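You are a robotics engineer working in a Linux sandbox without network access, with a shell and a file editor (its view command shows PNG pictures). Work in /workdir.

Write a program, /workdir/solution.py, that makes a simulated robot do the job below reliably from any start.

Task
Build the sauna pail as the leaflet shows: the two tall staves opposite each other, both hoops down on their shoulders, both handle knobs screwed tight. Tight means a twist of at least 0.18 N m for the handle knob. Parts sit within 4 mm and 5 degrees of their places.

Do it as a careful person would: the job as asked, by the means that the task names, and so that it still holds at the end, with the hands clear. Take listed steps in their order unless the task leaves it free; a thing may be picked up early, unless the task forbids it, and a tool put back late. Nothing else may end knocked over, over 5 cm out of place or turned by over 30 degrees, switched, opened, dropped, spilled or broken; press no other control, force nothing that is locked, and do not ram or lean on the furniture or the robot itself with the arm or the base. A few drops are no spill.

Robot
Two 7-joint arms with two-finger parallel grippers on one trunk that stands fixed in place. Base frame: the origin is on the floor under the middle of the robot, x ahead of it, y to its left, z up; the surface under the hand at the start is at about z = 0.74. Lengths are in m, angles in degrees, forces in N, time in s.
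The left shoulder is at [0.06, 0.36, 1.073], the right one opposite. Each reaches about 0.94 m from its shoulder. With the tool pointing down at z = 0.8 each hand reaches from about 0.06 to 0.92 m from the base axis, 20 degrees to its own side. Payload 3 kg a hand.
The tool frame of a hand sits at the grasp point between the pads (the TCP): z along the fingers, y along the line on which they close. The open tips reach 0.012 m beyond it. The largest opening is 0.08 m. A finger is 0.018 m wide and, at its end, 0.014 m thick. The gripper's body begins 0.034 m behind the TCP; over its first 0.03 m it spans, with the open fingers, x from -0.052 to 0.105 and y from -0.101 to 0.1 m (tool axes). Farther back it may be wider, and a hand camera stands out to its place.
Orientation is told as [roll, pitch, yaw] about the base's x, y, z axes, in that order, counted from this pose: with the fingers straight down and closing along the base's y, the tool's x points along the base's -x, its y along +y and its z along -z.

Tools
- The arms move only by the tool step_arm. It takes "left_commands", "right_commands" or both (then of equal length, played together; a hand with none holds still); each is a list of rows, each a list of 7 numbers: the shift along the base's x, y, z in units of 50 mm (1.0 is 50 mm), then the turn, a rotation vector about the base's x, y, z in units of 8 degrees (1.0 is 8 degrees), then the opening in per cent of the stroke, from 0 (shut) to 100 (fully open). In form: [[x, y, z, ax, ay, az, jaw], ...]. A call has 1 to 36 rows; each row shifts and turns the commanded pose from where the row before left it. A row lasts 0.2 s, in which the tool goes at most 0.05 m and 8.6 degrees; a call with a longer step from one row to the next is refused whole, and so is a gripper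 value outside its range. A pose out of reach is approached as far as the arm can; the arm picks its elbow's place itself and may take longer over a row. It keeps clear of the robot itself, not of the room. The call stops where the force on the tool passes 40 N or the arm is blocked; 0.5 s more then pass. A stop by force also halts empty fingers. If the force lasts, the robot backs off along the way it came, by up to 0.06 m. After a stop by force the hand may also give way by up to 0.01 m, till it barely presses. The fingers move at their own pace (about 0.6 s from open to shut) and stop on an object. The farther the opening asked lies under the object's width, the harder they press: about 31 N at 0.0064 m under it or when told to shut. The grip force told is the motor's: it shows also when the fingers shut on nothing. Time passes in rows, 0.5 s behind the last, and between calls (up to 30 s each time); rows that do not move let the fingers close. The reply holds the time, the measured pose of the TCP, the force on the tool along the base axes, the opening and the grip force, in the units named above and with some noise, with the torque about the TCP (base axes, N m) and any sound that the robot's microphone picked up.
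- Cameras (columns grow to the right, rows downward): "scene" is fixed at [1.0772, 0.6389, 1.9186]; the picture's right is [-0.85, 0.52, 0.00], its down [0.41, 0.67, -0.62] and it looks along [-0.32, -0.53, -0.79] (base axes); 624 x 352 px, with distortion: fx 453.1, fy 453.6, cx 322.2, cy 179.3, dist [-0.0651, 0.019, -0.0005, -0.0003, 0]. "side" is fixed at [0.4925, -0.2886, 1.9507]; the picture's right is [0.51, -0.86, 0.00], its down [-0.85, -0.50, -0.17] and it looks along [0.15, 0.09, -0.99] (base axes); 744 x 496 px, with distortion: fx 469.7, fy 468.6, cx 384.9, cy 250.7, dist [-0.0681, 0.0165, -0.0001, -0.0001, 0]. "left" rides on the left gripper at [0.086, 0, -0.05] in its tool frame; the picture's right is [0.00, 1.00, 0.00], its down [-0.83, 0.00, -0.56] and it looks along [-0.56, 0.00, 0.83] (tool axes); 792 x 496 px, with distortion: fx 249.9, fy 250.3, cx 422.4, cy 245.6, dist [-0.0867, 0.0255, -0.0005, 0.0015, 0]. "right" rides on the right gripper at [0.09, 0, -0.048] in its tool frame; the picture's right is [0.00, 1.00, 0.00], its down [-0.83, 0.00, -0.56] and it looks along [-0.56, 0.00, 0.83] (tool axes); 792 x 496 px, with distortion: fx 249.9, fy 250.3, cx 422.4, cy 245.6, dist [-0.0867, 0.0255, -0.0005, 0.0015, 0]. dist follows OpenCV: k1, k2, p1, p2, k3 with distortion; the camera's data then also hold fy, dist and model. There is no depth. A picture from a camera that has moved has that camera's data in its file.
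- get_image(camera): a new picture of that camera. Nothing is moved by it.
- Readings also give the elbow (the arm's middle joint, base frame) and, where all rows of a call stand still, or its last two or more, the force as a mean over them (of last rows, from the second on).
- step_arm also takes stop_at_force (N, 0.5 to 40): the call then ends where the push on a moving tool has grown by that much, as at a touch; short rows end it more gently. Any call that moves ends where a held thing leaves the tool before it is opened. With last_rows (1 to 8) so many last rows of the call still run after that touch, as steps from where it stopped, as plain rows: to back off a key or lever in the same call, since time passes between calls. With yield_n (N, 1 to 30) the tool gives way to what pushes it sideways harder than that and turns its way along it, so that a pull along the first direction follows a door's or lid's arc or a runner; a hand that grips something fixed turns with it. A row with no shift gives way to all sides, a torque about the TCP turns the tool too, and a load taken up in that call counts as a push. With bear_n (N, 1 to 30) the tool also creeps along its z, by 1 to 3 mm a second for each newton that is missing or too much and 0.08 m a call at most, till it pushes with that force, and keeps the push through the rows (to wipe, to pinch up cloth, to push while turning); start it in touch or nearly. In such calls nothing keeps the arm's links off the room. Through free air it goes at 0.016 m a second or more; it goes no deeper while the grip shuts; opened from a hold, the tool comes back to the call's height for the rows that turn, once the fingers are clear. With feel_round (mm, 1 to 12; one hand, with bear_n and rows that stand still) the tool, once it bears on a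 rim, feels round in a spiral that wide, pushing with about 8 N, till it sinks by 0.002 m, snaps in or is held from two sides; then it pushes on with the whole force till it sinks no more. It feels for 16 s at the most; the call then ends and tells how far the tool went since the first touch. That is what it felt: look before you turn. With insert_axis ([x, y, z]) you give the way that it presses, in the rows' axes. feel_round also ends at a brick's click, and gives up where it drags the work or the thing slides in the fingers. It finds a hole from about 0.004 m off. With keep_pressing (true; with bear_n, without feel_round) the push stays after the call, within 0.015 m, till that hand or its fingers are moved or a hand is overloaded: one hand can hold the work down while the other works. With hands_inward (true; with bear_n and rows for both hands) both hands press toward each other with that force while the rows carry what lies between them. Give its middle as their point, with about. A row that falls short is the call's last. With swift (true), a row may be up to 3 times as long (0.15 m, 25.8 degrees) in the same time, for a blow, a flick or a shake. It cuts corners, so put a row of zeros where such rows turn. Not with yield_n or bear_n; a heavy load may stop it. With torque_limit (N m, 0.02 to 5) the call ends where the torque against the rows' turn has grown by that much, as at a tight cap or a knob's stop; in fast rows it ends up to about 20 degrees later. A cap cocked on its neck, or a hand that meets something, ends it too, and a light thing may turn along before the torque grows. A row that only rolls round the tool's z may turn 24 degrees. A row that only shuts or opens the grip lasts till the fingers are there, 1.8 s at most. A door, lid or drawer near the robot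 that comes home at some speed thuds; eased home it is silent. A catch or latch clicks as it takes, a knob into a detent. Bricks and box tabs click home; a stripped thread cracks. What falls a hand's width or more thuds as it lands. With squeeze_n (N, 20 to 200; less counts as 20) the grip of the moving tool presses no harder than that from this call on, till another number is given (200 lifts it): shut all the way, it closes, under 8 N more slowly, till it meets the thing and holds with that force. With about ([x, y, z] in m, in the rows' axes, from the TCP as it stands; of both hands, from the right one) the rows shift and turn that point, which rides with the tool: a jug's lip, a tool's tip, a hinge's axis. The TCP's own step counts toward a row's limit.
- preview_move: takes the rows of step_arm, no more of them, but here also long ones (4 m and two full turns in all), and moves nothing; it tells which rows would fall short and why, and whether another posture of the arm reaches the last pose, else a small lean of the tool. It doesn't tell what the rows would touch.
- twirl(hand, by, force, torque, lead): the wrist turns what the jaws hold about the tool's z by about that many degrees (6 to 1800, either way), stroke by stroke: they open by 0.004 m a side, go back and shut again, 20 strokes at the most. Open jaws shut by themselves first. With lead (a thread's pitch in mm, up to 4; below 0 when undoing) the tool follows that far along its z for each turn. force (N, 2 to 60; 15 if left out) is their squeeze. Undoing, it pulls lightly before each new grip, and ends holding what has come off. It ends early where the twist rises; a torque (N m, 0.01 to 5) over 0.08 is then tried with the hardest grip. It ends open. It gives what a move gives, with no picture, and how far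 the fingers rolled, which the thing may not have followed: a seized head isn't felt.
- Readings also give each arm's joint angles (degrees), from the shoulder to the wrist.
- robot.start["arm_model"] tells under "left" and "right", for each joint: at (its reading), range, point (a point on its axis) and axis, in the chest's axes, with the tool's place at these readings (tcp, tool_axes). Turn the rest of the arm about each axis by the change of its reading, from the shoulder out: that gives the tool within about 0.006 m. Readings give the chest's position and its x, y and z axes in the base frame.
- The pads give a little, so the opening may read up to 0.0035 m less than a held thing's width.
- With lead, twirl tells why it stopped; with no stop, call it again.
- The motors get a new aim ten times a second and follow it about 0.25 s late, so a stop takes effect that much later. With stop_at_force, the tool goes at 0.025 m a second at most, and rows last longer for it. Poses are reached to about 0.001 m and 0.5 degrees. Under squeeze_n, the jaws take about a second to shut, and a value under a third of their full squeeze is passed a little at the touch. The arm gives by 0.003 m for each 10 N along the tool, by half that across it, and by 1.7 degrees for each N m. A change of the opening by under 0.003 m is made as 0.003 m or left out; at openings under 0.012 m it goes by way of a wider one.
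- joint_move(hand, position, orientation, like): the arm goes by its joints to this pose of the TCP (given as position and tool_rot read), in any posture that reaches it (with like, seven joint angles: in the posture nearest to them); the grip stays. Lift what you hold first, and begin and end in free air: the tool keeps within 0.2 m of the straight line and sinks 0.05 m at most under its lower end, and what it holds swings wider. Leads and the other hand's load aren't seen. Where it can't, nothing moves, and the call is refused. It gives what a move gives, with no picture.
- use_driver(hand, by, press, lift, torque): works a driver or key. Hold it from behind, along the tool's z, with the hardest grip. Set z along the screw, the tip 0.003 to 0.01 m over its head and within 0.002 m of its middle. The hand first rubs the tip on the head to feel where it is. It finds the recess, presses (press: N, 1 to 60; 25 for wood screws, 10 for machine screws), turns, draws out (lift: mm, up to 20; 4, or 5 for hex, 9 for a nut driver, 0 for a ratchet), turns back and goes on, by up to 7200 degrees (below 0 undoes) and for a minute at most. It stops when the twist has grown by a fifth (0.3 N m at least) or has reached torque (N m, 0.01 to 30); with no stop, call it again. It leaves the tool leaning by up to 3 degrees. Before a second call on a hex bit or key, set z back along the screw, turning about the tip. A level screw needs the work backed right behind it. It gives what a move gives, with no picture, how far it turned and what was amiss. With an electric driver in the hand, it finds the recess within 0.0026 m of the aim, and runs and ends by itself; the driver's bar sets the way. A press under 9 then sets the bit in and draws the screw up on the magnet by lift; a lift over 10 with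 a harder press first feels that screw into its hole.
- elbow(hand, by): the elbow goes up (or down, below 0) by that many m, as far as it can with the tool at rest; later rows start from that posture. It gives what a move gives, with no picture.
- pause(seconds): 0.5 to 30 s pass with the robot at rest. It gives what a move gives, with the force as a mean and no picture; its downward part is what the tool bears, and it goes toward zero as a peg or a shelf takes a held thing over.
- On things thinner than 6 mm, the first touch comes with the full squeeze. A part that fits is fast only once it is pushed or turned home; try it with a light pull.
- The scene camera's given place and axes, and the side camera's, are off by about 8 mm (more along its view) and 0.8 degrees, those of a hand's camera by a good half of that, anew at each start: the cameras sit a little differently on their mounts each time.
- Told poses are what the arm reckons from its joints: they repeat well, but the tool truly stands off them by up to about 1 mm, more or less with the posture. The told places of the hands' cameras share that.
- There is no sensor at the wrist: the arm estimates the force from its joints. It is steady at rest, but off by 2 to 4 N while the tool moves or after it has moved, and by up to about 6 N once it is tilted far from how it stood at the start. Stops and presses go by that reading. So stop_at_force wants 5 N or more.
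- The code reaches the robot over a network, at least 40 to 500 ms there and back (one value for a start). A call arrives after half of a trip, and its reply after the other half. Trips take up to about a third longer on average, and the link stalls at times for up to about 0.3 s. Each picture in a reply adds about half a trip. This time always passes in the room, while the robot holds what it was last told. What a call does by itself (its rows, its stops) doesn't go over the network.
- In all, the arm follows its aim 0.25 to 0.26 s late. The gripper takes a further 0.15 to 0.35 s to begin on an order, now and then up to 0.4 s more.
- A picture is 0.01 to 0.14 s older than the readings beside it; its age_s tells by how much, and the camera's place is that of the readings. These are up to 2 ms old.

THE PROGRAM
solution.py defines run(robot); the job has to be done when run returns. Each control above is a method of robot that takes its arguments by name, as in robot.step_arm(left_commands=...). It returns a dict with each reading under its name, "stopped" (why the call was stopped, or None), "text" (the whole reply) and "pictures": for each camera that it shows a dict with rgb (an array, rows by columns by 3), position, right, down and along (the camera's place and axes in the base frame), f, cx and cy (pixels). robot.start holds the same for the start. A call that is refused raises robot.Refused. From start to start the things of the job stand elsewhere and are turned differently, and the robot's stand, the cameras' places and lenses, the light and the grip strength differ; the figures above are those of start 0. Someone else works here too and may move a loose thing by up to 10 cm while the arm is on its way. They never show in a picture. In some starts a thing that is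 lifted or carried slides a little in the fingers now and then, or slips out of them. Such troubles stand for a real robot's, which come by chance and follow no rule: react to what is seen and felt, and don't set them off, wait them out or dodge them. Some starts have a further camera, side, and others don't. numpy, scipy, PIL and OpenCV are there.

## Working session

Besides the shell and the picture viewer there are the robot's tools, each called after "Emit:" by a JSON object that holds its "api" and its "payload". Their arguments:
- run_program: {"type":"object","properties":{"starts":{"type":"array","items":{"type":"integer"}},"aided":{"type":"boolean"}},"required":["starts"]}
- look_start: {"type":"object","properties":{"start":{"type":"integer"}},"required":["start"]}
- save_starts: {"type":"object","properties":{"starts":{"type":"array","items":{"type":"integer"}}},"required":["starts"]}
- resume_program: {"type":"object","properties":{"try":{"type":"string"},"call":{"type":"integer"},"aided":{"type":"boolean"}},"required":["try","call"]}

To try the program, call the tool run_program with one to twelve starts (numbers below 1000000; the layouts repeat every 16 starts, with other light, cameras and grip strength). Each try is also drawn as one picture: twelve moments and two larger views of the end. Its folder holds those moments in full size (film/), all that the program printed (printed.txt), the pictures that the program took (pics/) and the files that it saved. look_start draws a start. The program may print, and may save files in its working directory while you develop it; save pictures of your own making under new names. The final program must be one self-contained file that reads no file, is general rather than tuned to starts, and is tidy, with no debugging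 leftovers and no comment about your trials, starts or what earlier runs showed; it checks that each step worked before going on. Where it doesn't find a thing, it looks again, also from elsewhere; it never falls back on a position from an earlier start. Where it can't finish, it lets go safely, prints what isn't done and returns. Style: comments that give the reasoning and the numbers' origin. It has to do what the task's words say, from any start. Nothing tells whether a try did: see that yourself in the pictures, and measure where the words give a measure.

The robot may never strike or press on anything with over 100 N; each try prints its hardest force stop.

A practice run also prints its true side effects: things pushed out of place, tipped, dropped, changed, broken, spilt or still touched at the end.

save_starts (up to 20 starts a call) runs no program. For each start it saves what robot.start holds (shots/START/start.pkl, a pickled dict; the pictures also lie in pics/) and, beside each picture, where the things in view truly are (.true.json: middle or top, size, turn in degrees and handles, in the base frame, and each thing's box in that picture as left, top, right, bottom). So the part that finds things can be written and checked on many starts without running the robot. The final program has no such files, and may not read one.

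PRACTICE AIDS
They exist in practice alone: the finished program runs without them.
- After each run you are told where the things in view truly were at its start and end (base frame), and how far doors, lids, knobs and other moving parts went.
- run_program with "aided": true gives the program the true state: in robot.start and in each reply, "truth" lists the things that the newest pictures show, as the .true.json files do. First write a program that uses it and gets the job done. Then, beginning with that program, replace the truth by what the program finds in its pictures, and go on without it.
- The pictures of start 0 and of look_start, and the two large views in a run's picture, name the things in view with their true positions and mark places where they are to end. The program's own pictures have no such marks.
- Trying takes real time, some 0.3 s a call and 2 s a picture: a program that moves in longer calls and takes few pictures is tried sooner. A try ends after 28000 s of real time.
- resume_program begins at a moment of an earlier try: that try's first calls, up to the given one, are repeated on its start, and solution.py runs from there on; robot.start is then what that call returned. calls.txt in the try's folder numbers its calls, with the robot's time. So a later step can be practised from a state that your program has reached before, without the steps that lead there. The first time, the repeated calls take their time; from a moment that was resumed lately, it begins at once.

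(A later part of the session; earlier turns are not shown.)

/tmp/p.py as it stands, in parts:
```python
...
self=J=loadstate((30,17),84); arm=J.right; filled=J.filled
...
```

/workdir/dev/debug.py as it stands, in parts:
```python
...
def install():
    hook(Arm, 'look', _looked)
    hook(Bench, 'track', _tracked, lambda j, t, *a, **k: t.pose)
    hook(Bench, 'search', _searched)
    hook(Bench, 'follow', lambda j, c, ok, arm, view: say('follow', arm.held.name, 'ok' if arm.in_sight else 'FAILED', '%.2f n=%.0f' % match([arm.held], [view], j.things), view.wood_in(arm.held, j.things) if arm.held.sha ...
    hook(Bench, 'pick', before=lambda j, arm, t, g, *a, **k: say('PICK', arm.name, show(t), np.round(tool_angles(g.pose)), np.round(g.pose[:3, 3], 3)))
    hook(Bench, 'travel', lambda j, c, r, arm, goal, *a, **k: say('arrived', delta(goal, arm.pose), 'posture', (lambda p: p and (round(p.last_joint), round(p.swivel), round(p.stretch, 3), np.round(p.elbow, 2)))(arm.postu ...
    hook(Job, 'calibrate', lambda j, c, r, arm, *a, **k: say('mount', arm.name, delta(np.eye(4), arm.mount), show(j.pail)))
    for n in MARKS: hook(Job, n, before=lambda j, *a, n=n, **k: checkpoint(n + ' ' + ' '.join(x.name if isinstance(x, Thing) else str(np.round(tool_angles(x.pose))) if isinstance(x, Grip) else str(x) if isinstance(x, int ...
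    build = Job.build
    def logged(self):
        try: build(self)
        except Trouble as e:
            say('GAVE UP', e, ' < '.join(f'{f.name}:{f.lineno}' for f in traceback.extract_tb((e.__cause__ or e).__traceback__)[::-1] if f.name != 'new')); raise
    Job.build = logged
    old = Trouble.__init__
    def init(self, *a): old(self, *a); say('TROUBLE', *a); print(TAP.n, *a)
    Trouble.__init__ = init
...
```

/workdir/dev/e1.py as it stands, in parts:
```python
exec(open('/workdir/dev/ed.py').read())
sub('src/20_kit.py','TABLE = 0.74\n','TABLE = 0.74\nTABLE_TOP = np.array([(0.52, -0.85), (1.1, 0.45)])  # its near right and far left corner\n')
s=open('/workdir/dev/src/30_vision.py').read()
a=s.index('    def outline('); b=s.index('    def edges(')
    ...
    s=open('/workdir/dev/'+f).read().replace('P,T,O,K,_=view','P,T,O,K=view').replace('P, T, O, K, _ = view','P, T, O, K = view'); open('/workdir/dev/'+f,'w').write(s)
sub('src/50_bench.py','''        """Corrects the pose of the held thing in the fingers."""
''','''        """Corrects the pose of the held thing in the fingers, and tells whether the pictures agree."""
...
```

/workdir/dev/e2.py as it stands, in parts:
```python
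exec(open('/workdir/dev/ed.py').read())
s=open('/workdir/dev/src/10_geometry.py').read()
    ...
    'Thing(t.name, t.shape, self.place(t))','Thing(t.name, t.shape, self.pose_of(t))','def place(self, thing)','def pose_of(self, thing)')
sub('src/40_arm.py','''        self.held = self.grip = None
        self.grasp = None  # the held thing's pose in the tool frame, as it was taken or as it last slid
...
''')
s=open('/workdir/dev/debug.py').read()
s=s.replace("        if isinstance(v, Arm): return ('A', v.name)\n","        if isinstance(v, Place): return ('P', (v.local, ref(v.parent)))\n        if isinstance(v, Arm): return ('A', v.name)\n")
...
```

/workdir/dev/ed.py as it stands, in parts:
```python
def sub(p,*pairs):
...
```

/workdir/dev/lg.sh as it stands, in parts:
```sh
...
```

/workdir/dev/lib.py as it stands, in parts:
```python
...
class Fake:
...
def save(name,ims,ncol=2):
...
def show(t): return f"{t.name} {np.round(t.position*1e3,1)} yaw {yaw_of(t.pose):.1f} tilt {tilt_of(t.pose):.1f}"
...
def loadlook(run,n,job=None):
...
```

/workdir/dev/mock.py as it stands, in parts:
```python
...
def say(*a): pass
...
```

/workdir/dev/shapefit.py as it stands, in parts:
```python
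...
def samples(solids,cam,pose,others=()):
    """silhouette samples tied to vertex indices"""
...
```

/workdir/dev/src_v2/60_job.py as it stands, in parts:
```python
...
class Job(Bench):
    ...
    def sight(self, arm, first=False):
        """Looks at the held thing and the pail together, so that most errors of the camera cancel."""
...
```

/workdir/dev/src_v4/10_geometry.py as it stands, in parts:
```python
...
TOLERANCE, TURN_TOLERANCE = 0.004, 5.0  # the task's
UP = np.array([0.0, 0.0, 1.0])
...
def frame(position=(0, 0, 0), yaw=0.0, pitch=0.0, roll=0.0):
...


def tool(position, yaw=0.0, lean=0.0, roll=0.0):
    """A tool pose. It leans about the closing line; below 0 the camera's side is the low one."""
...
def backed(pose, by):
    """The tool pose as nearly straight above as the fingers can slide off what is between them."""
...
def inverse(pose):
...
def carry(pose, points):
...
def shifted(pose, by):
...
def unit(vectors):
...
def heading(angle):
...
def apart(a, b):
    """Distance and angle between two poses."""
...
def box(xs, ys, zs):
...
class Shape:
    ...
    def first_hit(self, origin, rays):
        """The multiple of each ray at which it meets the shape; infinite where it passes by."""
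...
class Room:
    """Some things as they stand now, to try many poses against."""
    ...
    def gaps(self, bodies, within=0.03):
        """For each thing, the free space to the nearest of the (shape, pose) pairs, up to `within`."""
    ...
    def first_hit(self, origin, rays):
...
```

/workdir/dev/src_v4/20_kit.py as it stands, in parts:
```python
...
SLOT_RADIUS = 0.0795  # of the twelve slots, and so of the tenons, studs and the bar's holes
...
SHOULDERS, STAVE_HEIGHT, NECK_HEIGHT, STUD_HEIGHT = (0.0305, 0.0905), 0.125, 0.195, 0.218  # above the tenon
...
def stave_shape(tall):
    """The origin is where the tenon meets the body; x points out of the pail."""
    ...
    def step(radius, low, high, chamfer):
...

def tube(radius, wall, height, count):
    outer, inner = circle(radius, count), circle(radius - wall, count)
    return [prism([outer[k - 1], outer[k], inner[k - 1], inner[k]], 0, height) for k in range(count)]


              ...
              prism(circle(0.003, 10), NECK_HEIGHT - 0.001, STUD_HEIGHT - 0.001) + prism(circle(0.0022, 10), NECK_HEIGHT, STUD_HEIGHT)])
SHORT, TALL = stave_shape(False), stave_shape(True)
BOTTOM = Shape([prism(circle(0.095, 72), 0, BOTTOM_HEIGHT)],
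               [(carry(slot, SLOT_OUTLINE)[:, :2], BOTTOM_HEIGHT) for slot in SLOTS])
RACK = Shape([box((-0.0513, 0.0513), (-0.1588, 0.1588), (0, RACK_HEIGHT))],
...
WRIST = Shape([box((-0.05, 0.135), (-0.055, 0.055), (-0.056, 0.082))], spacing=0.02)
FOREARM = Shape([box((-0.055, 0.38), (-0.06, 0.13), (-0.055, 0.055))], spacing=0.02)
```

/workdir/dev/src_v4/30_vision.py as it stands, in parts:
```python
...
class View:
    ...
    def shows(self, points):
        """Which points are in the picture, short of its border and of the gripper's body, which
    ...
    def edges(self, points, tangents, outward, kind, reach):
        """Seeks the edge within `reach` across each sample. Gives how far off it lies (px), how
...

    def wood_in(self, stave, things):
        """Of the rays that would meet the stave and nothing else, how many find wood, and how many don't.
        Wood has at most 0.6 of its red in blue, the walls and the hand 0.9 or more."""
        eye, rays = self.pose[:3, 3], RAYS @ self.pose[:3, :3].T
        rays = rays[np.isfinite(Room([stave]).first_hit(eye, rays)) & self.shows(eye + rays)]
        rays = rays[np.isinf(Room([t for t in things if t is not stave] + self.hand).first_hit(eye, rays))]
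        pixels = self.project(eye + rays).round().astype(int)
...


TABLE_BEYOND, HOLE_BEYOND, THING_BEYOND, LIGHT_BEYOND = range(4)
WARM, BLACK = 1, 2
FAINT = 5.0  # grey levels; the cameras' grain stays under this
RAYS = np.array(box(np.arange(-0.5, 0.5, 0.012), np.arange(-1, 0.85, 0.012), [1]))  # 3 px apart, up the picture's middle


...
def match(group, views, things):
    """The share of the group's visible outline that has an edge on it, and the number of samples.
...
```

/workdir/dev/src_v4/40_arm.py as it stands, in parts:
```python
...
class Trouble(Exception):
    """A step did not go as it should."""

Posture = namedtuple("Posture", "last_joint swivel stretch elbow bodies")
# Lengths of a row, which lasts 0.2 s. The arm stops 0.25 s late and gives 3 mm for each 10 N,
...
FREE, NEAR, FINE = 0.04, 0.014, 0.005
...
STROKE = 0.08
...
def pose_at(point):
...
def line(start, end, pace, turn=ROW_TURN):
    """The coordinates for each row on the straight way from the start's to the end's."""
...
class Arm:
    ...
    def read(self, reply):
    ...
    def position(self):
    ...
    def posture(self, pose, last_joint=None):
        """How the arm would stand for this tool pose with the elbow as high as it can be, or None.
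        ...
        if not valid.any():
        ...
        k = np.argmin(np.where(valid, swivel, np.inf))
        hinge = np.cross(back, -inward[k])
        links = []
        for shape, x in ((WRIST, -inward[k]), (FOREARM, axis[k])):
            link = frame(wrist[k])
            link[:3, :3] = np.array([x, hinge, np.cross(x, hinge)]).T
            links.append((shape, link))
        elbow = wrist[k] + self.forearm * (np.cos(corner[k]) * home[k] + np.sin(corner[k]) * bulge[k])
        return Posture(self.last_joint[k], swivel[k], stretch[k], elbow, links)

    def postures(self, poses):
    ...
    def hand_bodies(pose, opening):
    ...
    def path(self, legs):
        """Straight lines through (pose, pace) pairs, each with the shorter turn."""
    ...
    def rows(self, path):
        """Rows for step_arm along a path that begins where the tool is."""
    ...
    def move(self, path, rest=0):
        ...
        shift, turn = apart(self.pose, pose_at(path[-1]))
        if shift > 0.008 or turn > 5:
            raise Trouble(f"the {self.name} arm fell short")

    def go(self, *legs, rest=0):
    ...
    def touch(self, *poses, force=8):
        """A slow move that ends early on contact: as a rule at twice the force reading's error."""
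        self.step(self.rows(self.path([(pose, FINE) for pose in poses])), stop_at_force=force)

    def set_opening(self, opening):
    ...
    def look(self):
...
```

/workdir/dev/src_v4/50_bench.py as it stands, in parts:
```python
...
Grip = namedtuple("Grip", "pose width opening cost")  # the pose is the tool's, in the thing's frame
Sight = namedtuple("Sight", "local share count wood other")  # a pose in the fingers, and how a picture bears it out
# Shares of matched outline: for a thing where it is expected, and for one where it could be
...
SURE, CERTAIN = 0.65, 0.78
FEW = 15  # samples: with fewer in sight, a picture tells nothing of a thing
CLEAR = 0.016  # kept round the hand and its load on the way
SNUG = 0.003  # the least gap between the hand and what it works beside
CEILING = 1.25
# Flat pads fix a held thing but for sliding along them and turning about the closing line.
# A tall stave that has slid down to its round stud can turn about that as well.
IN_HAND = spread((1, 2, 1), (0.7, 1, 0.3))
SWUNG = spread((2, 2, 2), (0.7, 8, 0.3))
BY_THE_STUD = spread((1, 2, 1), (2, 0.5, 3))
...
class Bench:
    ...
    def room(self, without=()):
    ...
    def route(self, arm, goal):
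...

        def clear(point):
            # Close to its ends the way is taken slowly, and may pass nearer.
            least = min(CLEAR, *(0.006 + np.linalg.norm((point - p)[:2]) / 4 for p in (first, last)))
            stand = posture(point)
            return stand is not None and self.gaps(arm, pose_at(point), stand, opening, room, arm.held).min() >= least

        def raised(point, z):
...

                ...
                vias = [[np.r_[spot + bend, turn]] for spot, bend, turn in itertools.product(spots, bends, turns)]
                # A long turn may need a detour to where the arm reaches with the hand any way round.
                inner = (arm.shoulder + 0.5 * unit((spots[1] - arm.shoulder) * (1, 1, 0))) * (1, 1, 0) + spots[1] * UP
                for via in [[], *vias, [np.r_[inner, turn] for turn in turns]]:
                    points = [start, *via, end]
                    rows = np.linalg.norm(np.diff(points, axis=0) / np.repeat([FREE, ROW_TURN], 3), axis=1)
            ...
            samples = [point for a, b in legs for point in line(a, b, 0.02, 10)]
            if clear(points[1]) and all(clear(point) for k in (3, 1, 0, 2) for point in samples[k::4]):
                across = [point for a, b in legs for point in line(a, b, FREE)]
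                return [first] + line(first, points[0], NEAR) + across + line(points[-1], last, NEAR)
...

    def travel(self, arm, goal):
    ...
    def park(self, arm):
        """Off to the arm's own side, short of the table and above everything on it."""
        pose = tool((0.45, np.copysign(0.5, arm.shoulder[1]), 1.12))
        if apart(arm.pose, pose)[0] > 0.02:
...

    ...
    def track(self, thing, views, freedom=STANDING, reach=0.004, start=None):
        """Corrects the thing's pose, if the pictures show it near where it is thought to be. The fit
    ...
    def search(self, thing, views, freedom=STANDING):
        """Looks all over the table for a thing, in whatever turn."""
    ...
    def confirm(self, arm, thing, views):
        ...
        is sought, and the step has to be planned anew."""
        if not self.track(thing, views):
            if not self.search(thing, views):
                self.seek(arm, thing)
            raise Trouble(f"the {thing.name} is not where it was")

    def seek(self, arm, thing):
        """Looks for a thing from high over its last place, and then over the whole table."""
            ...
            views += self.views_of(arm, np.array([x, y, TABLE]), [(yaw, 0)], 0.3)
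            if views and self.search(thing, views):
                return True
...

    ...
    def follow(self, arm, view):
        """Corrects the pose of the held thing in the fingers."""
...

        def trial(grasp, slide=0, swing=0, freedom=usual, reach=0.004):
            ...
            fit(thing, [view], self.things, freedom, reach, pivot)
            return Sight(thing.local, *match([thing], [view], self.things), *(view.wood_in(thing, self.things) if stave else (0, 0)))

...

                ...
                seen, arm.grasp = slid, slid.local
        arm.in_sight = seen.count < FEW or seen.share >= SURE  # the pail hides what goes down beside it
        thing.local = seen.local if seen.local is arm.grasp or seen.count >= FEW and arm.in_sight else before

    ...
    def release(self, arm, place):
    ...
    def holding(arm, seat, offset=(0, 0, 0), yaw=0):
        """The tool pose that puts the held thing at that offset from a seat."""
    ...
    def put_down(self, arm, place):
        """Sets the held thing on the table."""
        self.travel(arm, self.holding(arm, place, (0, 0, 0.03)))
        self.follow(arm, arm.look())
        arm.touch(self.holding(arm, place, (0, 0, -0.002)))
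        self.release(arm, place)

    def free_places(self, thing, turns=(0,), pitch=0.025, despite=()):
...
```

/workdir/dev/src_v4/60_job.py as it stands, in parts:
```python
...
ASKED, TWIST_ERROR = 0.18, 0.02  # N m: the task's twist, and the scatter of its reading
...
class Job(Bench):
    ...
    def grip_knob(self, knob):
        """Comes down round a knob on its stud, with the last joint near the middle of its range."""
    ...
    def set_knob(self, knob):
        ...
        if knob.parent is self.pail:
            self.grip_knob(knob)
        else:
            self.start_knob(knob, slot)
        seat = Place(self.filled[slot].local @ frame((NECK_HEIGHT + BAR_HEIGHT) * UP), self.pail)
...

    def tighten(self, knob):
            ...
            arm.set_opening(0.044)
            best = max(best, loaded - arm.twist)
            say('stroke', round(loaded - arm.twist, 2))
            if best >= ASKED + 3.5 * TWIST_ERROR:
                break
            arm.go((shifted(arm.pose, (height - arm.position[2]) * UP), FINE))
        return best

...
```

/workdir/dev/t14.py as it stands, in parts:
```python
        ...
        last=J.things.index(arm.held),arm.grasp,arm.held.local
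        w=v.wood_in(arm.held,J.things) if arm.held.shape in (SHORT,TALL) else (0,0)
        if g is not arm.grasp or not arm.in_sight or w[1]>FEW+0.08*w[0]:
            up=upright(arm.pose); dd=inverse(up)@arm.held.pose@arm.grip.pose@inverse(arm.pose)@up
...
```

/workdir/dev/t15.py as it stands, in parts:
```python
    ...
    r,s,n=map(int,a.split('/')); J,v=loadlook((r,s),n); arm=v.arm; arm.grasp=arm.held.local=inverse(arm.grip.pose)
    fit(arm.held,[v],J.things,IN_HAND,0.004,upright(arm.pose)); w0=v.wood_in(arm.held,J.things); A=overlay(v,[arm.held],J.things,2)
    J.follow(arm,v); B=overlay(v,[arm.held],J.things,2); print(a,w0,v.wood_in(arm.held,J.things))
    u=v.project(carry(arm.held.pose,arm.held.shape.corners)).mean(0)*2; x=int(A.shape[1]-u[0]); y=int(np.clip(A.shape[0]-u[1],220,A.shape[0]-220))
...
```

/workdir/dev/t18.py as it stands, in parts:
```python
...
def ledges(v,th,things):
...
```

```bash
cd /workdir; grep -c "leant" runs/0[23]*/log.txt | grep -v ":0"; grep -E -A1 '^#23[0-6] ' runs/035_start29/log.txt | sed -e 's/ F=.* q=/ q=/; s/right joints allow[^|]*//' | cut -c1-200; cat > /tmp/a.py <<'E'
exec(open('/workdir/dev/lib.py').read())
import sys; sys.path.insert(0,'/workdir/dev'); import kin,re
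J,v=loadlook((35,29),233); arm=J.right; room=J.room([J.wide])
p=arm.posture(arm.pose,-204); print(p[:4]); 
for s,P in p.bodies+arm.hand_bodies(arm.pose,0.04)[:1]:
    g=room.gaps([(s,P)],0.1); print(np.round(P[:3,3],3),round(g.min(),3),show(room.things[g.argmin()]))
for l in open('/workdir/runs/035_start29/log.txt'):
    if re.match('#23[0-5] .*q=',l):
        q=eval(re.search(r'q=(\[[^]]*\])',l)[1]); x,R,P,A=kin.fk('right',q); print(q,'wrist',np.round(P[4],3),'elbow',np.round(P[3],3),'axis6',np.round(A[5],2))
print(np.round(p.bodies[0][1],2))
E
python /tmp/a.py
```

```text
runs/035_start29/log.txt:2
#230 t=615.6 step_arm right rows=36 {} p=[0.8008, 0.0303, 0.7988] r=[-0.1, 36.8, -145.7] q=[6, 70, 28, 68, -50, 14, -160] stop=None
    | the right wrist leant on something, up to 9 N
#231 t=616.5 step_arm right rows=1 {} p=[0.8004, 0.0307, 0.7986] r=[0.0, 36.8, -145.7] q=[7, 70, 27, 68, -50, 13, -159] stop=None
    | the right wrist leant on something, up to 6 N
#232 t=618.2 elbow right rows=0 {'by': 0.023636268678570493} p=[0.8004, 0.0315, 0.799] r=[-0.1, 36.8, -145.7] q=[18, 65, 12, 72, -16, 7, -180] stop=None
  > arrived [-0.5 -2.6 -0.4] [ 0.1 -0.2  0. ] posture (-204, 1, np.float64(0.666), array([ 0.34, -0.21,  1.13])) elbow [ 0.36 -0.24  1.13]
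#233 get_image {'camera': 'right'}
  > track wide hoop ok 0.86 n=175 moved [ 2.6 -1.8  1. ] [-0.1 -0.   0.3] -> wide hoop [894.7  90.6 741. ] yaw 34.6 tilt 0.1
#234 t=621.1 step_arm right rows=9 {} p=[0.804, 0.0299, 0.7568] r=[0.1, 37.3, -145.1] q=[18, 72, 13, 66, -17, 6, -181] stop=None
    
#235 t=622.7 step_arm right rows=2 {} p=[0.8039, 0.0298, 0.7569] r=[0.0, 37.3, -145.2] q=[18, 72, 13, 66, -17, 6, -181] stop=None
    
#236 t=624.8 step_arm right rows=7 {} p=[0.8056, 0.0292, 0.8079] r=[0.1, 36.8, -145.6] q=[17, 65, 13, 71, -18, 9, -179] stop=None
    
(np.float64(-204.0), np.float64(1.0878477959722392), np.float64(0.6664796807105421), array([ 0.34192759, -0.20717262,  1.13442289]))
[ 0.627 -0.047  0.917] 0.03 short stave [ 685.2 -120.7  769.1] yaw 108.5 tilt 0.1
[ 0.627 -0.047  0.917] 0.025 short stave [ 685.2 -120.7  769.1] yaw 108.5 tilt 0.1
[0.802 0.03  0.799] 0.024 tall stave [ 763.1 -136.5  769.2] yaw 48.5 tilt 0.1
[6, 70, 28, 68, -50, 14, -160] wrist [ 0.664 -0.104  0.918] elbow [ 0.376 -0.288  1.113] axis6 [-0.75  0.63 -0.2 ]
[7, 70, 27, 68, -50, 13, -159] wrist [ 0.661 -0.1    0.915] elbow [ 0.375 -0.284  1.112] axis6 [-0.76  0.61 -0.21]
[18, 65, 12, 72, -16, 7, -180] wrist [ 0.641 -0.079  0.916] elbow [ 0.359 -0.245  1.133] axis6 [-0.57  0.82 -0.01]
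[18, 72, 13, 66, -17, 6, -181] wrist [ 0.642 -0.076  0.872] elbow [ 0.364 -0.242  1.094] axis6 [-0.57  0.82  0.01]
[18, 72, 13, 66, -17, 6, -181] wrist [ 0.642 -0.076  0.872] elbow [ 0.364 -0.242  1.094] axis6 [-0.57  0.82  0.01]
[[ 0.83 -0.25 -0.49  0.63]
 [ 0.08  0.94 -0.34 -0.05]
 [ 0.55  0.25  0.8   0.92]
 [ 0.    0.    0.    1.  ]]
```

```bash
cd /workdir; cat > /tmp/a.py <<'E'
exec(open('/workdir/dev/lib.py').read())
import sys; sys.path.insert(0,'/workdir/dev'); import kin,re
J=Job(Fake(0)); D=[]
for f in sorted(glob.glob('/workdir/runs/03[05]_*/log.txt')):
    for l in open(f):
        m=re.match(r'#(\d+) .* (step_arm|elbow) (left|right) .* p=(\[[^]]*\]) r=(\[[^]]*\]).* q=(\[[^]]*\])',l)
        if not m: continue
        arm=getattr(J,m[3]); p,r,q=(eval(m[k]) for k in (4,5,6)); T=tool(p,r[2],r[1],r[0])
        if abs(q[0])>120: continue
        po=arm.posture(T,q[6])
        if po is None: continue
        x,R,P,A=kin.fk(m[3],q)
        D.append((int(f[14:17]),int(f.split('start')[1].split('/')[0]),int(m[1]),m[3]=='left',po.last_joint,q[6],q[5],po.swivel,1e3*np.linalg.norm(P[4]-po.bodies[0][1][:3,3]),1e3*np.linalg.norm(P[3]-po.elbow),r[1]))
D=np.array(D); np.save('/tmp/post.npy',D); print(len(D))
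for lo in range(-210,120,20):
    k=(D[:,4]>=lo)&(D[:,4]<lo+20)
    if k.any(): print(lo,k.sum(),'dq7',np.percentile(D[k,5]-D[k,4],[0,5,50,95,100]).round(),'wrist',np.percentile(D[k,8],[50,95,100]).round(),'elbow',np.percentile(D[k,9],[50,95,100]).round())
np.set_printoptions(suppress=True,linewidth=200); print(D[np.argsort(-D[:,8])[:25]].round())
E
timeout 500 python /tmp/a.py
```

```text
5116
-210 405 dq7 [-5. -3.  8. 20. 63.] wrist [11. 31. 92.] elbow [ 34.  62. 332.]
-190 203 dq7 [-1.  1.  6. 11. 16.] wrist [ 9. 18. 25.] elbow [35. 54. 80.]
-170 140 dq7 [-10.  -6.   7.  13.  22.] wrist [12. 22. 35.] elbow [ 42.  65. 101.]
-150 172 dq7 [-8.  1.  7. 19. 21.] wrist [11. 30. 37.] elbow [ 44.  98. 109.]
-130 135 dq7 [-6. -4.  5. 16. 25.] wrist [ 9. 25. 37.] elbow [ 29.  62. 105.]
-110 261 dq7 [-22.  -6.   6.  22.  46.] wrist [11. 31. 69.] elbow [ 33.  91. 197.]
-90 607 dq7 [-16.   0.   6.  25.  42.] wrist [13. 39. 62.] elbow [ 40.  94. 164.]
-70 768 dq7 [-23.  -1.   5.  20.  25.] wrist [10. 32. 42.] elbow [ 28.  83. 140.]
-50 402 dq7 [-18.  -7.   4.  12.  31.] wrist [ 9. 21. 49.] elbow [ 28.  64. 221.]
-30 458 dq7 [-25.  -8.   0.  12.  50.] wrist [ 8. 29. 75.] elbow [ 26. 114. 388.]
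-10 328 dq7 [-19. -12.   1.   9.  57.] wrist [ 7. 20. 84.] elbow [ 17.  60. 104.]
10 171 dq7 [-10.  -4.   1.   6.  14.] wrist [ 6. 16. 25.] elbow [10. 42. 78.]
30 78 dq7 [-18.  -9.  -1.   3.   8.] wrist [ 7. 16. 24.] elbow [12. 50. 98.]
50 98 dq7 [-21. -10.  -4.   2.   3.] wrist [ 8. 18. 34.] elbow [ 22.  57. 102.]
70 287 dq7 [-25. -18.  -7.   1.  18.] wrist [11. 30. 39.] elbow [ 35.  85. 142.]
90 238 dq7 [-54. -24. -10.   0.   6.] wrist [17. 39. 89.] elbow [ 53. 116. 270.]
110 365 dq7 [-41. -12.  -1.   5.   6.] wrist [ 7. 18. 64.] elbow [ 22.  60. 226.]
[[  35.   26.  297.    1. -204. -141.   50.   12.   92.  332.   38.]
 [  35.   29.  262.    0.  102.   48.   44.    1.   89.  270.  -25.]
 [  35.   37.   87.    0.   -8.   49.  -18.   21.   84.   64.  -53.]
 [  35.   26.  332.    1.  -20.   30.  105.    1.   75.  388.    0.]
 [  30.   14.   58.    0.  -94.  -48.   31.    0.   69.  196.  -30.]
 [  35.   29.  230.    0. -204. -160.   14.    1.   69.   91.   37.]
 [  30.   14.   57.    0.  -94.  -48.   31.    0.   68.  197.  -30.]
 [  35.   29.  231.    0. -204. -159.   13.    1.   65.   88.   37.]
 [  35.   37.   64.    0.  110.   69.   53.    0.   64.  226.  -54.]
 [  35.   25.  196.    0.  -20.   22.   92.    0.   64.  315.    0.]
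 [  35.   30.   83.    0.  -88.  -46.   38.    3.   62.  164.  -53.]
 [  30.   20.   65.    0.  -94.  -53.   27.    1.   61.  170.  -30.]
 [  30.   17.  209.    1. -204. -168.   20.    1.   61.  102.   37.]
 [  30.   22.   58.    0.  -96.  -56.   31.    0.   60.  172.  -30.]
 [  30.   20.   66.    0.  -94.  -53.   27.    0.   59.  169.  -30.]
 [  35.   29.   72.    0.  -94.  -55.   25.    1.   58.  159.  -30.]
 [  30.   21.   48.    0.  -84.  -46.   26.    0.   56.  137.  -53.]
 [  35.   27.  200.    0.  -20.   15.   83.    0.   56.  253.   -0.]
 [  35.   32.  227.    1.  -30.    5.   83.    1.   56.  251.    2.]
 [  30.   22.   57.    0.  -96.  -56.   31.    0.   54.  173.  -30.]
 [  30.   23.   62.    0.  -78.  -46.   33.    2.   54.  125.  -47.]
 [  30.   14.   49.    0.  110.   80.   70.    3.   52.  165.  -53.]
 [  35.   34.  235.    1.  -20.   13.   82.    0.   52.  237.   -0.]
 [  30.   28.   49.    0.  -88.  -48.   35.    0.   52.  154.  -53.]
 [  35.   33.  229.    1. -204. -169.   18.    1.   51.   92.   38.]]
```

```bash
cd /workdir; diff -rq dev/src dev/src_v4; python - <<'E'
exec(open('/workdir/dev/ed.py').read())
# ---- ledges instead of the wood area
sub('src/20_kit.py', '''def tube(radius''', '''def ledges(tall):
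    """The short edges across a stave's two sides, as pairs of ends: at its top, its upper shoulder and its neck."""
    top, chamfer, foot, shoulder = (radius * heading(14.6) + (-SLOT_RADIUS, 0, z) for radius, z in (
        (0.083, STAVE_HEIGHT), (0.0862, STAVE_HEIGHT - 0.0058), (0.0862, SHOULDERS[1]), (0.0892, SHOULDERS[1])))
    ends = [((-0.0054, 0.0194, STAVE_HEIGHT), top), (top, chamfer), (foot, shoulder)]
    ends += [box((-0.0054, 0.0046), [0.0126], [NECK_HEIGHT]), box((-0.002, 0.002), [0.002], [STUD_HEIGHT])] * tall
    return np.vstack([ends, np.array(ends) * (1, -1, 1)])


def tube(radius''',
'''SHORT, TALL = stave_shape(False), stave_shape(True)
''','''SHORT, TALL = stave_shape(False), stave_shape(True)
LEDGES = {SHORT: ledges(False), TALL: ledges(True)}
''')
s=open('dev/src/30_vision.py').read()
a=s.index('    def wood_in'); b=s.index('\n\nTABLE_BEYOND, HOLE')
s=s[:a]+'''    def ledges(self, stave, things):
        """How many more of the visible points on a stave's ledges have an edge on them than have none."""
        one, two = np.repeat(carry(stave.pose, LEDGES[stave.shape]), 3, axis=0).transpose(1, 0, 2)
        points = one + (two - one) * np.resize([0.25, 0.5, 0.75], (len(one), 1))
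        rays = points - self.pose[:3, 3]
        beyond = (Room(things + self.hand).first_hit(self.pose[:3, 3], rays) - 1) * np.linalg.norm(rays, axis=1)
        contrast = self.edges(points, unit(two - one), stave.pose[:3, 2], np.array([THING_BEYOND]), 0.0015)[2]
        faint = (0.6 * FAINT) ** 2  # two faces of the same wood differ less than two things do
        return ((contrast ** 2 - faint) / (contrast ** 2 + faint))[self.shows(points) & (beyond > -0.001)].sum()
'''+s[b:]
s=s.replace('''RAYS = np.array(box(np.arange(-0.5, 0.5, 0.012), np.arange(-1, 0.85, 0.012), [1]))  # 3 px apart, up the picture's middle
''','')
open('dev/src/30_vision.py','w').write(s)
s=open('dev/src/50_bench.py').read()
a=s.index('            return Sight(thing.local, *match'); b=s.index('        arm.in_sight = seen.count')
s=s[:a]+'''            share, count = match([thing], [view], self.things)
            return Sight(thing.local, share, count, count * (2 * share - 1) + (3 * view.ledges(thing, self.things) if stave else 0))

        def better(sight, others):
            other = max(others, key=lambda other: other.evidence)
            if other.share >= SURE and other.evidence > sight.evidence + FEW:
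                sight, arm.grasp = other, other.local
            return sight

        seen = trial(arm.grasp)
        if stave:
            # Its long edges look the same when it has slid along them, so the few ledges count threefold.
            seen = better(seen, (trial(inverse(arm.grip.pose), slide) for slide in np.arange(0, 0.049, 0.003)))
        if seen.count >= FEW and seen.share < CERTAIN:
            seen = better(seen, (trial(arm.grasp, slide, swing, np.maximum(usual, SWUNG), 0.006)
                                 for swing in (0, -7, 7, -15, 15) for slide in ([0] if stave else (0, 0.005, 0.01))))
'''+s[b:]
s=s.replace('"local share count wood other"','"local share count evidence"')
open('dev/src/50_bench.py','w').write(s)
sub('debug.py',"view.wood_in(arm.held, j.things) if","round(view.ledges(arm.held, j.things), 1) if")
sub('t14.py',"        w=v.wood_in(arm.held,J.things) if arm.held.shape in (SHORT,TALL) else (0,0)\n","        w=round(v.ledges(arm.held,J.things),1) if arm.held.shape in (SHORT,TALL) else 0\n"," or w[1]>FEW+0.08*w[0]","")

# ---- arms: eased posture, aim after being held up
sub('src/40_arm.py',
'"last_joint swivel stretch elbow bodies"','"last_joint swivel stretch elbow ahead bodies"',
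'''        hinge = np.cross(back, -inward[k])
        links = []
        for shape, x in ((WRIST, -inward[k]), (FOREARM, axis[k])):
            link = frame(wrist[k])
            link[:3, :3] = np.array([x, hinge, np.cross(x, hinge)]).T
            links.append((shape, link))
        elbow = wrist[k] + self.forearm * (np.cos(corner[k]) * home[k] + np.sin(corner[k]) * bulge[k])
        return Posture(self.last_joint[k], swivel[k], stretch[k], elbow, links)
''','''        # The arm likes to ease its last joint by swivelling the elbow, so its links need room for that too.
        near = valid & (swivel < swivel[k] + 20) & (np.abs(self.last_joint - self.last_joint[k]) <= 45)
        eased = np.argmin(np.where(near, np.abs(self.last_joint - self.last_joint.mean()), np.inf))
        links = []
        for n in (k, eased):
            hinge = np.cross(back, -inward[n])
            for shape, x in ((WRIST, -inward[n]), (FOREARM, axis[n])):
                link = frame(wrist[n])
                link[:3, :3] = np.array([x, hinge, np.cross(x, hinge)]).T
                links.append((shape, link))
        elbow = wrist[k] + self.forearm * (np.cos(corner[k]) * home[k] + np.sin(corner[k]) * bulge[k])
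        return Posture(self.last_joint[k], swivel[k], stretch[k], elbow, (self.shoulder - elbow) @ unit(home[k] * (1, 1, 0)), links)
''',
'''        if shift > 0.008 or turn > 5:
            raise''','''        if shift > 0.008 or turn > 5:
            self.ease(path[-1])
            raise''',
'''        self.step(self.rows(self.path([(pose, FINE) for pose in poses])), stop_at_force=force)
''','''        path = self.path([(pose, FINE) for pose in poses])
        if not self.step(self.rows(path), stop_at_force=force):
            self.ease(path[-1])

    def ease(self, aim):
        """An arm that is held up short of its aim keeps pushing, and later rows would count from the aim."""
        rest = self.position - aim[:3]
        if np.linalg.norm(rest) > 0.004:
            self.step(self.rows([aim] + line(aim, np.r_[self.position, aim[3:]], NEAR)))
''')

sub('src/50_bench.py',
'''        def clear(point):
            # Close to its ends the way is taken slowly, and may pass nearer.
            least = min(CLEAR, *(0.006 + np.linalg.norm((point - p)[:2]) / 4 for p in (first, last)))
            stand = posture(point)
            return stand is not None and self.gaps(arm, pose_at(point), stand, opening, room, arm.held).min() >= least
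''','''        def clear(point, ahead=-1):
            # Close to its ends the way is taken slowly, and may pass nearer.
            least = min(CLEAR, *(0.006 + np.linalg.norm((point - p)[:2]) / 4 for p in (first, last)))
            stand = posture(point)
            return stand and stand.ahead > ahead and self.gaps(arm, pose_at(point), stand, opening, room, arm.held).min() >= least
''',
'''                # A long turn may need a detour to where the arm reaches with the hand any way round.
                inner = (arm.shoulder + 0.5 * unit((spots[1] - arm.shoulder) * (1, 1, 0))) * (1, 1, 0) + spots[1] * UP
                for via in [[], *vias, [np.r_[inner, turn] for turn in turns]]:
''','''                # A long turn may have to be made about the flange, where the arm reaches with the hand any way round.
                hub = arm.shoulder + 0.6 * unit((spots[1] - arm.shoulder) * (1, 1, 0))
                for via in [[], *vias, [np.r_[(hub + 0.2 * pose_at(p)[:3, 2])[:2], p[2:]] for p in np.linspace(start, end, 6)]]:
''',
'''            if clear(points[1]) and all(clear(point) for k in (3, 1, 0, 2) for point in samples[k::4]):
''','''            ahead = min(UPRIGHT_ARM, posture(points[0]).ahead, posture(points[-1]).ahead) - 0.01
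            if clear(points[1], ahead) and all(clear(point, ahead) for k in (3, 1, 0, 2) for point in samples[k::4]):
''',
'''CEILING = 1.25
''','''CEILING = 1.25
# The upper arm stands upright with the elbow 0.0825 m ahead of the shoulder. Each time that it passes
# there, the shoulder may swing round to its limit, so the ways keep the elbow further out if they can.
UPRIGHT_ARM = 0.11
''',
'''        """Off to the arm's own side, short of the table and above everything on it."""
        pose = tool((0.45, np.copysign(0.5, arm.shoulder[1]), 1.12))''',
'''        """Off to the arm's own side, high above everything on the table."""
        pose = tool((0.6, np.copysign(0.63, arm.shoulder[1]), 1.11))''',
'''        if not self.track(thing, views):
            if not self.search(thing, views):
                self.seek(arm, thing)
            raise Trouble(f"the {thing.name} is not where it was")
''','''        before, pose = thing.pose, arm.pose
        if not self.track(thing, views):
            found = self.search(thing, views) or self.seek(arm, thing)
            shift, turn = apart(before, thing.pose)
            if not found or shift > TOLERANCE or turn > 2:
                raise Trouble(f"the {thing.name} is not where it was")
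            self.travel(arm, pose)  # it was only out of the camera's sight
''',
'''            if views and self.search(thing, views):''','''            if views and (self.track(thing, views) or self.search(thing, views)):''',
'''        """Sets the held thing on the table."""
        self.travel(arm, self.holding(arm, place, (0, 0, 0.03)))
        self.follow(arm, arm.look())
        arm.touch(self.holding(arm, place, (0, 0, -0.002)))
        self.release(arm, place)
''','''        """Sets the held thing on the table, and sees where it has come to rest."""
        thing = arm.held
        self.travel(arm, shifted(self.holding(arm, place), 0.03 * UP))
        self.follow(arm, arm.look())
        arm.touch(shifted(self.holding(arm, place), -0.002 * UP))
        self.release(arm, place)
        arm.go((backed(arm.pose, 0.04), NEAR), rest=1)
        self.track(thing, [arm.look()], reach=0.01)
''')
sub('src/60_job.py',
'''        self.grip_knob(knob)
        height = arm.position[2]
''','''        self.grip_knob(knob)
''',
'''            best = max(best, loaded - arm.twist)
            say('stroke', round(loaded - arm.twist, 2))
            if best >= ASKED + 3.5 * TWIST_ERROR:
                break
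            arm.go((shifted(arm.pose, (height - arm.position[2]) * UP), FINE))
''','''            best = max(best, loaded - arm.twist)
            say('stroke', round(loaded - arm.twist, 2))
            arm.step([[0, 0, 0.003 / 0.05, 0, 0, 0, 100 * arm.opening / STROKE]])
            if best >= ASKED + 3.5 * TWIST_ERROR:
                break
''')
E
export OMP_NUM_THREADS=1; (timeout 560 python dev/mock.py 0 1 2 3 4 5 6 7 > /tmp/m1.txt 2>&1 & timeout 560 python dev/mock.py 8 9 10 11 12 13 14 15 > /tmp/m2.txt 2>&1; wait); cat /tmp/m1.txt /tmp/m2.txt | cut -c1-260
```

```text
0 ok phi=34 t=1081 cpu=74 sw=38 move handle bar(r,21cm,0,lean0,early) draw [-3. -2.] L:wide hoop
1 ok phi=41 t=1048 cpu=66 sw=40 move handle bar(r,15cm,0,lean0,early) L:wide hoop
2 ok phi=31 t=1123 cpu=82 sw=44 move handle bar(r,10cm,0,lean0,early) move second knob(r,3cm,0,lean0,early) draw [-3.  0.] L:wide hoop move narrow hoop(r,0cm,-15,lean0) move first knob(r,3cm,0,lean20)
3 ok phi=29 t=1097 cpu=70 sw=40 move handle bar(r,15cm,0,lean0,early) move first knob(r,3cm,0,lean0,early) draw [-3.  0.] L:wide hoop move handle bar(r,5cm,0,lean0)
4 ok phi=46 t=1085 cpu=82 sw=44 move handle bar(r,36cm,15,lean20,early) draw [-6. -1.] L:wide hoop
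5 ok phi=33 t=1127 cpu=82 sw=46 move handle bar(r,18cm,-60,lean0,early) move first knob(r,3cm,0,lean0,early) draw [-6.  0.] move wide hoop(l,0cm,15,lean0) L:wide hoop
6 ok phi=53 t=1076 cpu=76 sw=53 move handle bar(r,19cm,-15,lean0,early) draw [-3.  0.] move wide hoop(l,0cm,15,lean-30) L:wide hoop
8 ok phi=33 t=1077 cpu=63 sw=31 move handle bar(r,18cm,-75,lean0,early) draw [-6.  0.] L:wide hoop
9 ok phi=21 t=1051 cpu=68 sw=47 move handle bar(r,28cm,-30,lean0,early) draw [-4.  0.] L:wide hoop move narrow hoop(r,5cm,0,lean0)
10 ok phi=46 t=1106 cpu=90 sw=44 move handle bar(r,10cm,0,lean0,early) move first knob(r,4cm,0,lean0,early) draw [-5. -1.] move wide hoop(l,0cm,15,lean0) L:wide hoop
11 ok phi=34 t=1033 cpu=56 sw=40 move handle bar(r,23cm,-30,lean0,early) L:wide hoop
12 ok phi=33 t=1079 cpu=67 sw=44 move handle bar(r,16cm,0,lean0,early) draw [-6. -1.] L:wide hoop
13 ok phi=49 t=1098 cpu=74 sw=44 move handle bar(r,12cm,0,lean0,early) move first knob(r,3cm,0,lean0,early) draw [-5.  0.] move wide hoop(l,0cm,-30,lean-30) L:wide hoop move narrow hoop(r,2cm,0,lean0)
14 ok phi=22 t=1071 cpu=62 sw=42 move handle bar(r,10cm,0,lean0,early) move wide hoop(l,3cm,15,lean0) L:wide hoop move narrow hoop(r,0cm,-15,lean0)
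15 ok phi=30 t=1064 cpu=65 sw=36 move handle bar(r,21cm,15,lean0,early) move wide hoop(l,2cm,-15,lean0) L:wide hoop
```

```bash
cd /workdir; export OMP_NUM_THREADS=1; (timeout 560 python dev/mock.py 7 > /tmp/m1.txt 2>&1; timeout 400 python dev/t14.py 32 17 >> /tmp/m1.txt 2>&1; timeout 300 python dev/t14.py 30 15 18 22 19 >> /tmp/m1.txt 2>&1 ) & (timeout 560 python dev/t14.py 35 31 33 29 26 36 25 > /tmp/m2.txt 2>&1); wait; cat /tmp/m1.txt /tmp/m2.txt | cut -c1-200
```

```text
7 ok phi=44 t=1081 cpu=77 sw=52 move handle bar(r,22cm,-15,lean0,early) draw [-6.  0.] move wide hoop(l,0cm,30,lean0) L:wide hoop
17 91 short stave w=11.2 SLID ok 0.97 n=38 10.9 [-0.4  0.4 11.4] [ 0.3 -0.   0.2]
17 105 short stave w=11.5 SLID ok 0.91 n=38 7.6 [-0.2  0.5  3.8] [1.  0.3 0.1]
17 119 short stave w=11.2 SLID ok 0.98 n=64 7.7 [-0.6  0.3  8. ] [-0.8  0.3 -0.2]
17 135 short stave w=11.2 SLID ok 0.98 n=44 9.4 [-0.5  0.4 17.4] [1.  0.3 0.1]
17 looks 16 t 13
15 49 tall stave w=4.1 SLID ok 0.94 n=48 7.7 [-0.6 -0.9 42.3] [ 0.1 -0.3 -0.3]
15 59 tall stave w=4.3 SLID ok 0.71 n=74 3.7 [-4.4 -0.5 41.2] [-0.9 -8.  -5.9]
15 79 tall stave w=4.3 SLID ok 0.74 n=82 2.4 [-10.3   0.4  40.3] [  0.6 -14.4  -8.5]
15 looks 24 t 22
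18 71 tall stave w=4.6 SLID ok 0.97 n=50 11.2 [ 0.2 -0.9 24.4] [-0.1 -0.  -0. ]
18 looks 99 t 52
22 121 short stave w=11.8 SLID ok 0.82 n=25 1.0 [-0.3 -1.5  2.6] [-1.4 -1.3  0.1]
22 looks 47 t 38
19 185 short stave w=12.0 SLID ok 0.69 n=54 5.4 [-3.5 -0.4  0.2] [-0.1 -7.2 -0.4]
19 187 short stave w=12.0  FAILED 0.41 n=48 10.4 [-3.4 -0.4  0.8] [-0.2 -7.2 -0.4]
19 201 short stave w=12.0  FAILED 0.43 n=46 9.6 [-3.9 -0.2  1.1] [-0.2 -6.6 -0.3]
19 215 short stave w=12.0  FAILED 0.40 n=47 10.0 [-3.9 -0.2  1. ] [-0.2 -6.6 -0.3]
19 229 short stave w=12.0  FAILED 0.44 n=46 8.4 [-3.8 -0.2  1.1] [-0.2 -6.6 -0.3]
19 246 short stave w=12.0 SLID ok 0.93 n=64 1.6 [-4.4 -0.1 -1.6] [-0.2 -5.5 -0.2]
19 looks 76 t 63
31 looks 59 t 45
33 looks 98 t 50
29 316 liner w=1.3 SLID ok 0.89 n=43 0 [-5.7 -1.1  0.4] [ 0.6  0.  -0.1]
29 318 liner w=1.1 SLID ok 0.89 n=32 0 [-5.7 -1.2  4.3] [ 1.2  0.4 -0.4]
29 looks 98 t 48
26 380 liner w=1.4 SLID ok 0.95 n=52 0 [-4.2  1.   0.3] [-0.5  0.2  0. ]
26 looks 130 t 48
36 272 liner w=1.5 SLID ok 0.94 n=48 0 [-4.4 -0.5 -0. ] [-0.8  0.1 -0.3]
36 looks 94 t 44
25 looks 86 t 42
```

```bash
cd /workdir; dev/lg.sh 030_start19 | awk '/^#17[6-9]/{f=1} /^#19[5-9]/{f=0} f' | cut -c1-170 | head -32; sed -i 's/w0=v.wood_in(arm.held,J.things); //; s/print(a,w0,v.wood_in(arm.held,J.things))/print(a)/' dev/t15.py; python dev/t15.py 30/19/183 30/19/185 30/19/187 2>&1 | tail -3
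```

```text
#177 t=450.2 right rows=2 p=[0.7746, -0.2703, 0.8805] r=[-0.3, 0.1, -150.8] F=[0.5, 0.7, 1.0] w=0.036 g=0.0
 > STATE 177 next_stave 
 > PICK right short stave [625.2 -41.7 768.7] yaw 176.3 tilt 0.1 [90. 0. 0.] [0.001 0. 0.111]
#178 t=456.9 right rows=25 p=[0.625, -0.0414, 0.9271] r=[0.1, -0.1, -93.8] F=[-0.9, 0.4, 0.0] w=0.036 g=0.1
#179 t=457.8 elbow right rows=0 {'by': 0.06598418509502069} p=[0.625, -0.0416, 0.9272] r=[0.2, -0.2, -93.8] F=[-0.2, 0.0, -0.1] w=0.036 g=0.1
 right hand out of reach, approached as far as the arm can: row 1
 > arrived [-0.1 0.3 1.5] [-0.2 -0.1 0.1] posture (114, 11, (0.566), ([0.22, -0.21, 1.31])) elbow [0.33 -0.39 1.26]
 > track rack ok 0.97 n=184 moved [0.4 -0.1 -0.5] [0. 0. 0.3] -> rack [600.4 92.8 741.1] yaw 176.6 tilt 0.1
#181 t=460.4 right rows=9 p=[0.6238, -0.0411, 0.8795] r=[0.2, -0.2, -93.3] F=[-0.4, -1.8, 1.6] w=0.036 g=0.0
#182 t=461.8 right rows=2 p=[0.6238, -0.0412, 0.8794] r=[0.2, -0.2, -93.3] F=[-0.3, -1.7, 1.5] w=0.012 g=25.3
#183 t=469.6 right rows=36 p=[0.6237, -0.0411, 1.0054] r=[-0.1, 0.1, -7.2] F=[-1.1, 0.2, 0.8] w=0.012 g=25.3
 heard: thud, thud, thud, thud
#184 t=472.9 right rows=13 p=[0.6239, -0.0411, 1.0448] r=[-0.3, 0.1, -93.4] F=[-0.7, -0.4, 0.1] w=0.012 g=25.4
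 > follow short stave ok 0.75 n=55 SLID in hand [3.8 0.5 -1.9] [0.5 11.1 0.2]
 > TROUBLE no clear way for the right arm
 > STATE 185 put_back 
#186 t=475.9 right rows=5 p=[0.6247, -0.0381, 1.0463] r=[-0.6, 11.2, -93.9] F=[0.0, -0.9, 0.9] w=0.012 g=24.8
 > arrived [-0.9 -0.9 -0.3] [-0. 0.2 0.2] posture (114, 2, (0.571), ([0.21, -0.28, 1.35])) elbow [0.2 -0.27 1.35]
 > follow short stave FAILED 0.31 n=54 in hand [3.8 0.5 -1.9] [0.5 11.1 0.2]
 > track rack FAILED 0.01 n=211 moved [0. 0. 0.] [0. 0. 0.] -> rack [600.4 92.8 741.1] yaw 176.6 tilt 0.1
 > search False 0.01 n=211 rack [600.4 92.8 741.1] yaw 176.6 tilt 0.1
#188 t=483.5 right rows=15 p=[0.5994, 0.093, 1.039] r=[0.3, 0.0, 0.0] F=[-0.3, -0.4, 0.4] w=0.012 g=24.5
 > arrived [1. 0.2 1.] [-0.3 0. 0.] posture (40, 0, (0.641), ([0.24, -0.21, 1.31])) elbow [0.23 -0.21 1.31]
 > search False 0.00 n=292 rack [600.4 92.8 741.1] yaw 176.6 tilt 0.1
#190 t=489.6 right rows=15 p=[0.6004, 0.0927, 1.0402] r=[0.0, -0.2, 89.9] F=[-0.9, -0.7, 0.2] w=0.012 g=25.3
 > arrived [0.1 0. -0.2] [0. -0.2 0.1] posture (-50, 0, (0.641), ([0.24, -0.21, 1.31])) elbow [0.25 -0.23 1.3]
 > search False 0.00 n=548 rack [600.4 92.8 741.1] yaw 176.6 tilt 0.1
#192 t=497.5 right rows=20 p=[0.5995, -0.4487, 1.0399] r=[-0.2, 0.3, 0.6] F=[-1.4, 1.0, 0.9] w=0.012 g=25.3
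 > arrived [0.5 1.3 0.1] [0.2 0.3 -0.6] posture (-10, 1, (0.491), ([0.15, -0.37, 1.39])) elbow [0.15 -0.37 1.39]
 > search False 0.01 n=660 rack [600.4 92.8 741.1] yaw 176.6 tilt 0.1
#194 t=506.7 right rows=23 p=[0.7003, -0.1998, 1.04] r=[0.0, -0.2, -70.0] F=[0.3, -0.3, 0.9] w=0.012 g=25.0
 > arrived [0.1 0.4 0.] [-0. -0.2 -0.] posture (84, 0, (0.598), ([0.24, -0.31, 1.34])) elbow [0.24 -0.3 1.34]
                                     ~~~~~~~~^^^^^^^^^
  File "<string>", line 28, in loadlook
FileNotFoundError: [Errno 2] No such file or directory: '/workdir/runs/030_start19/look_183.pkl'
```

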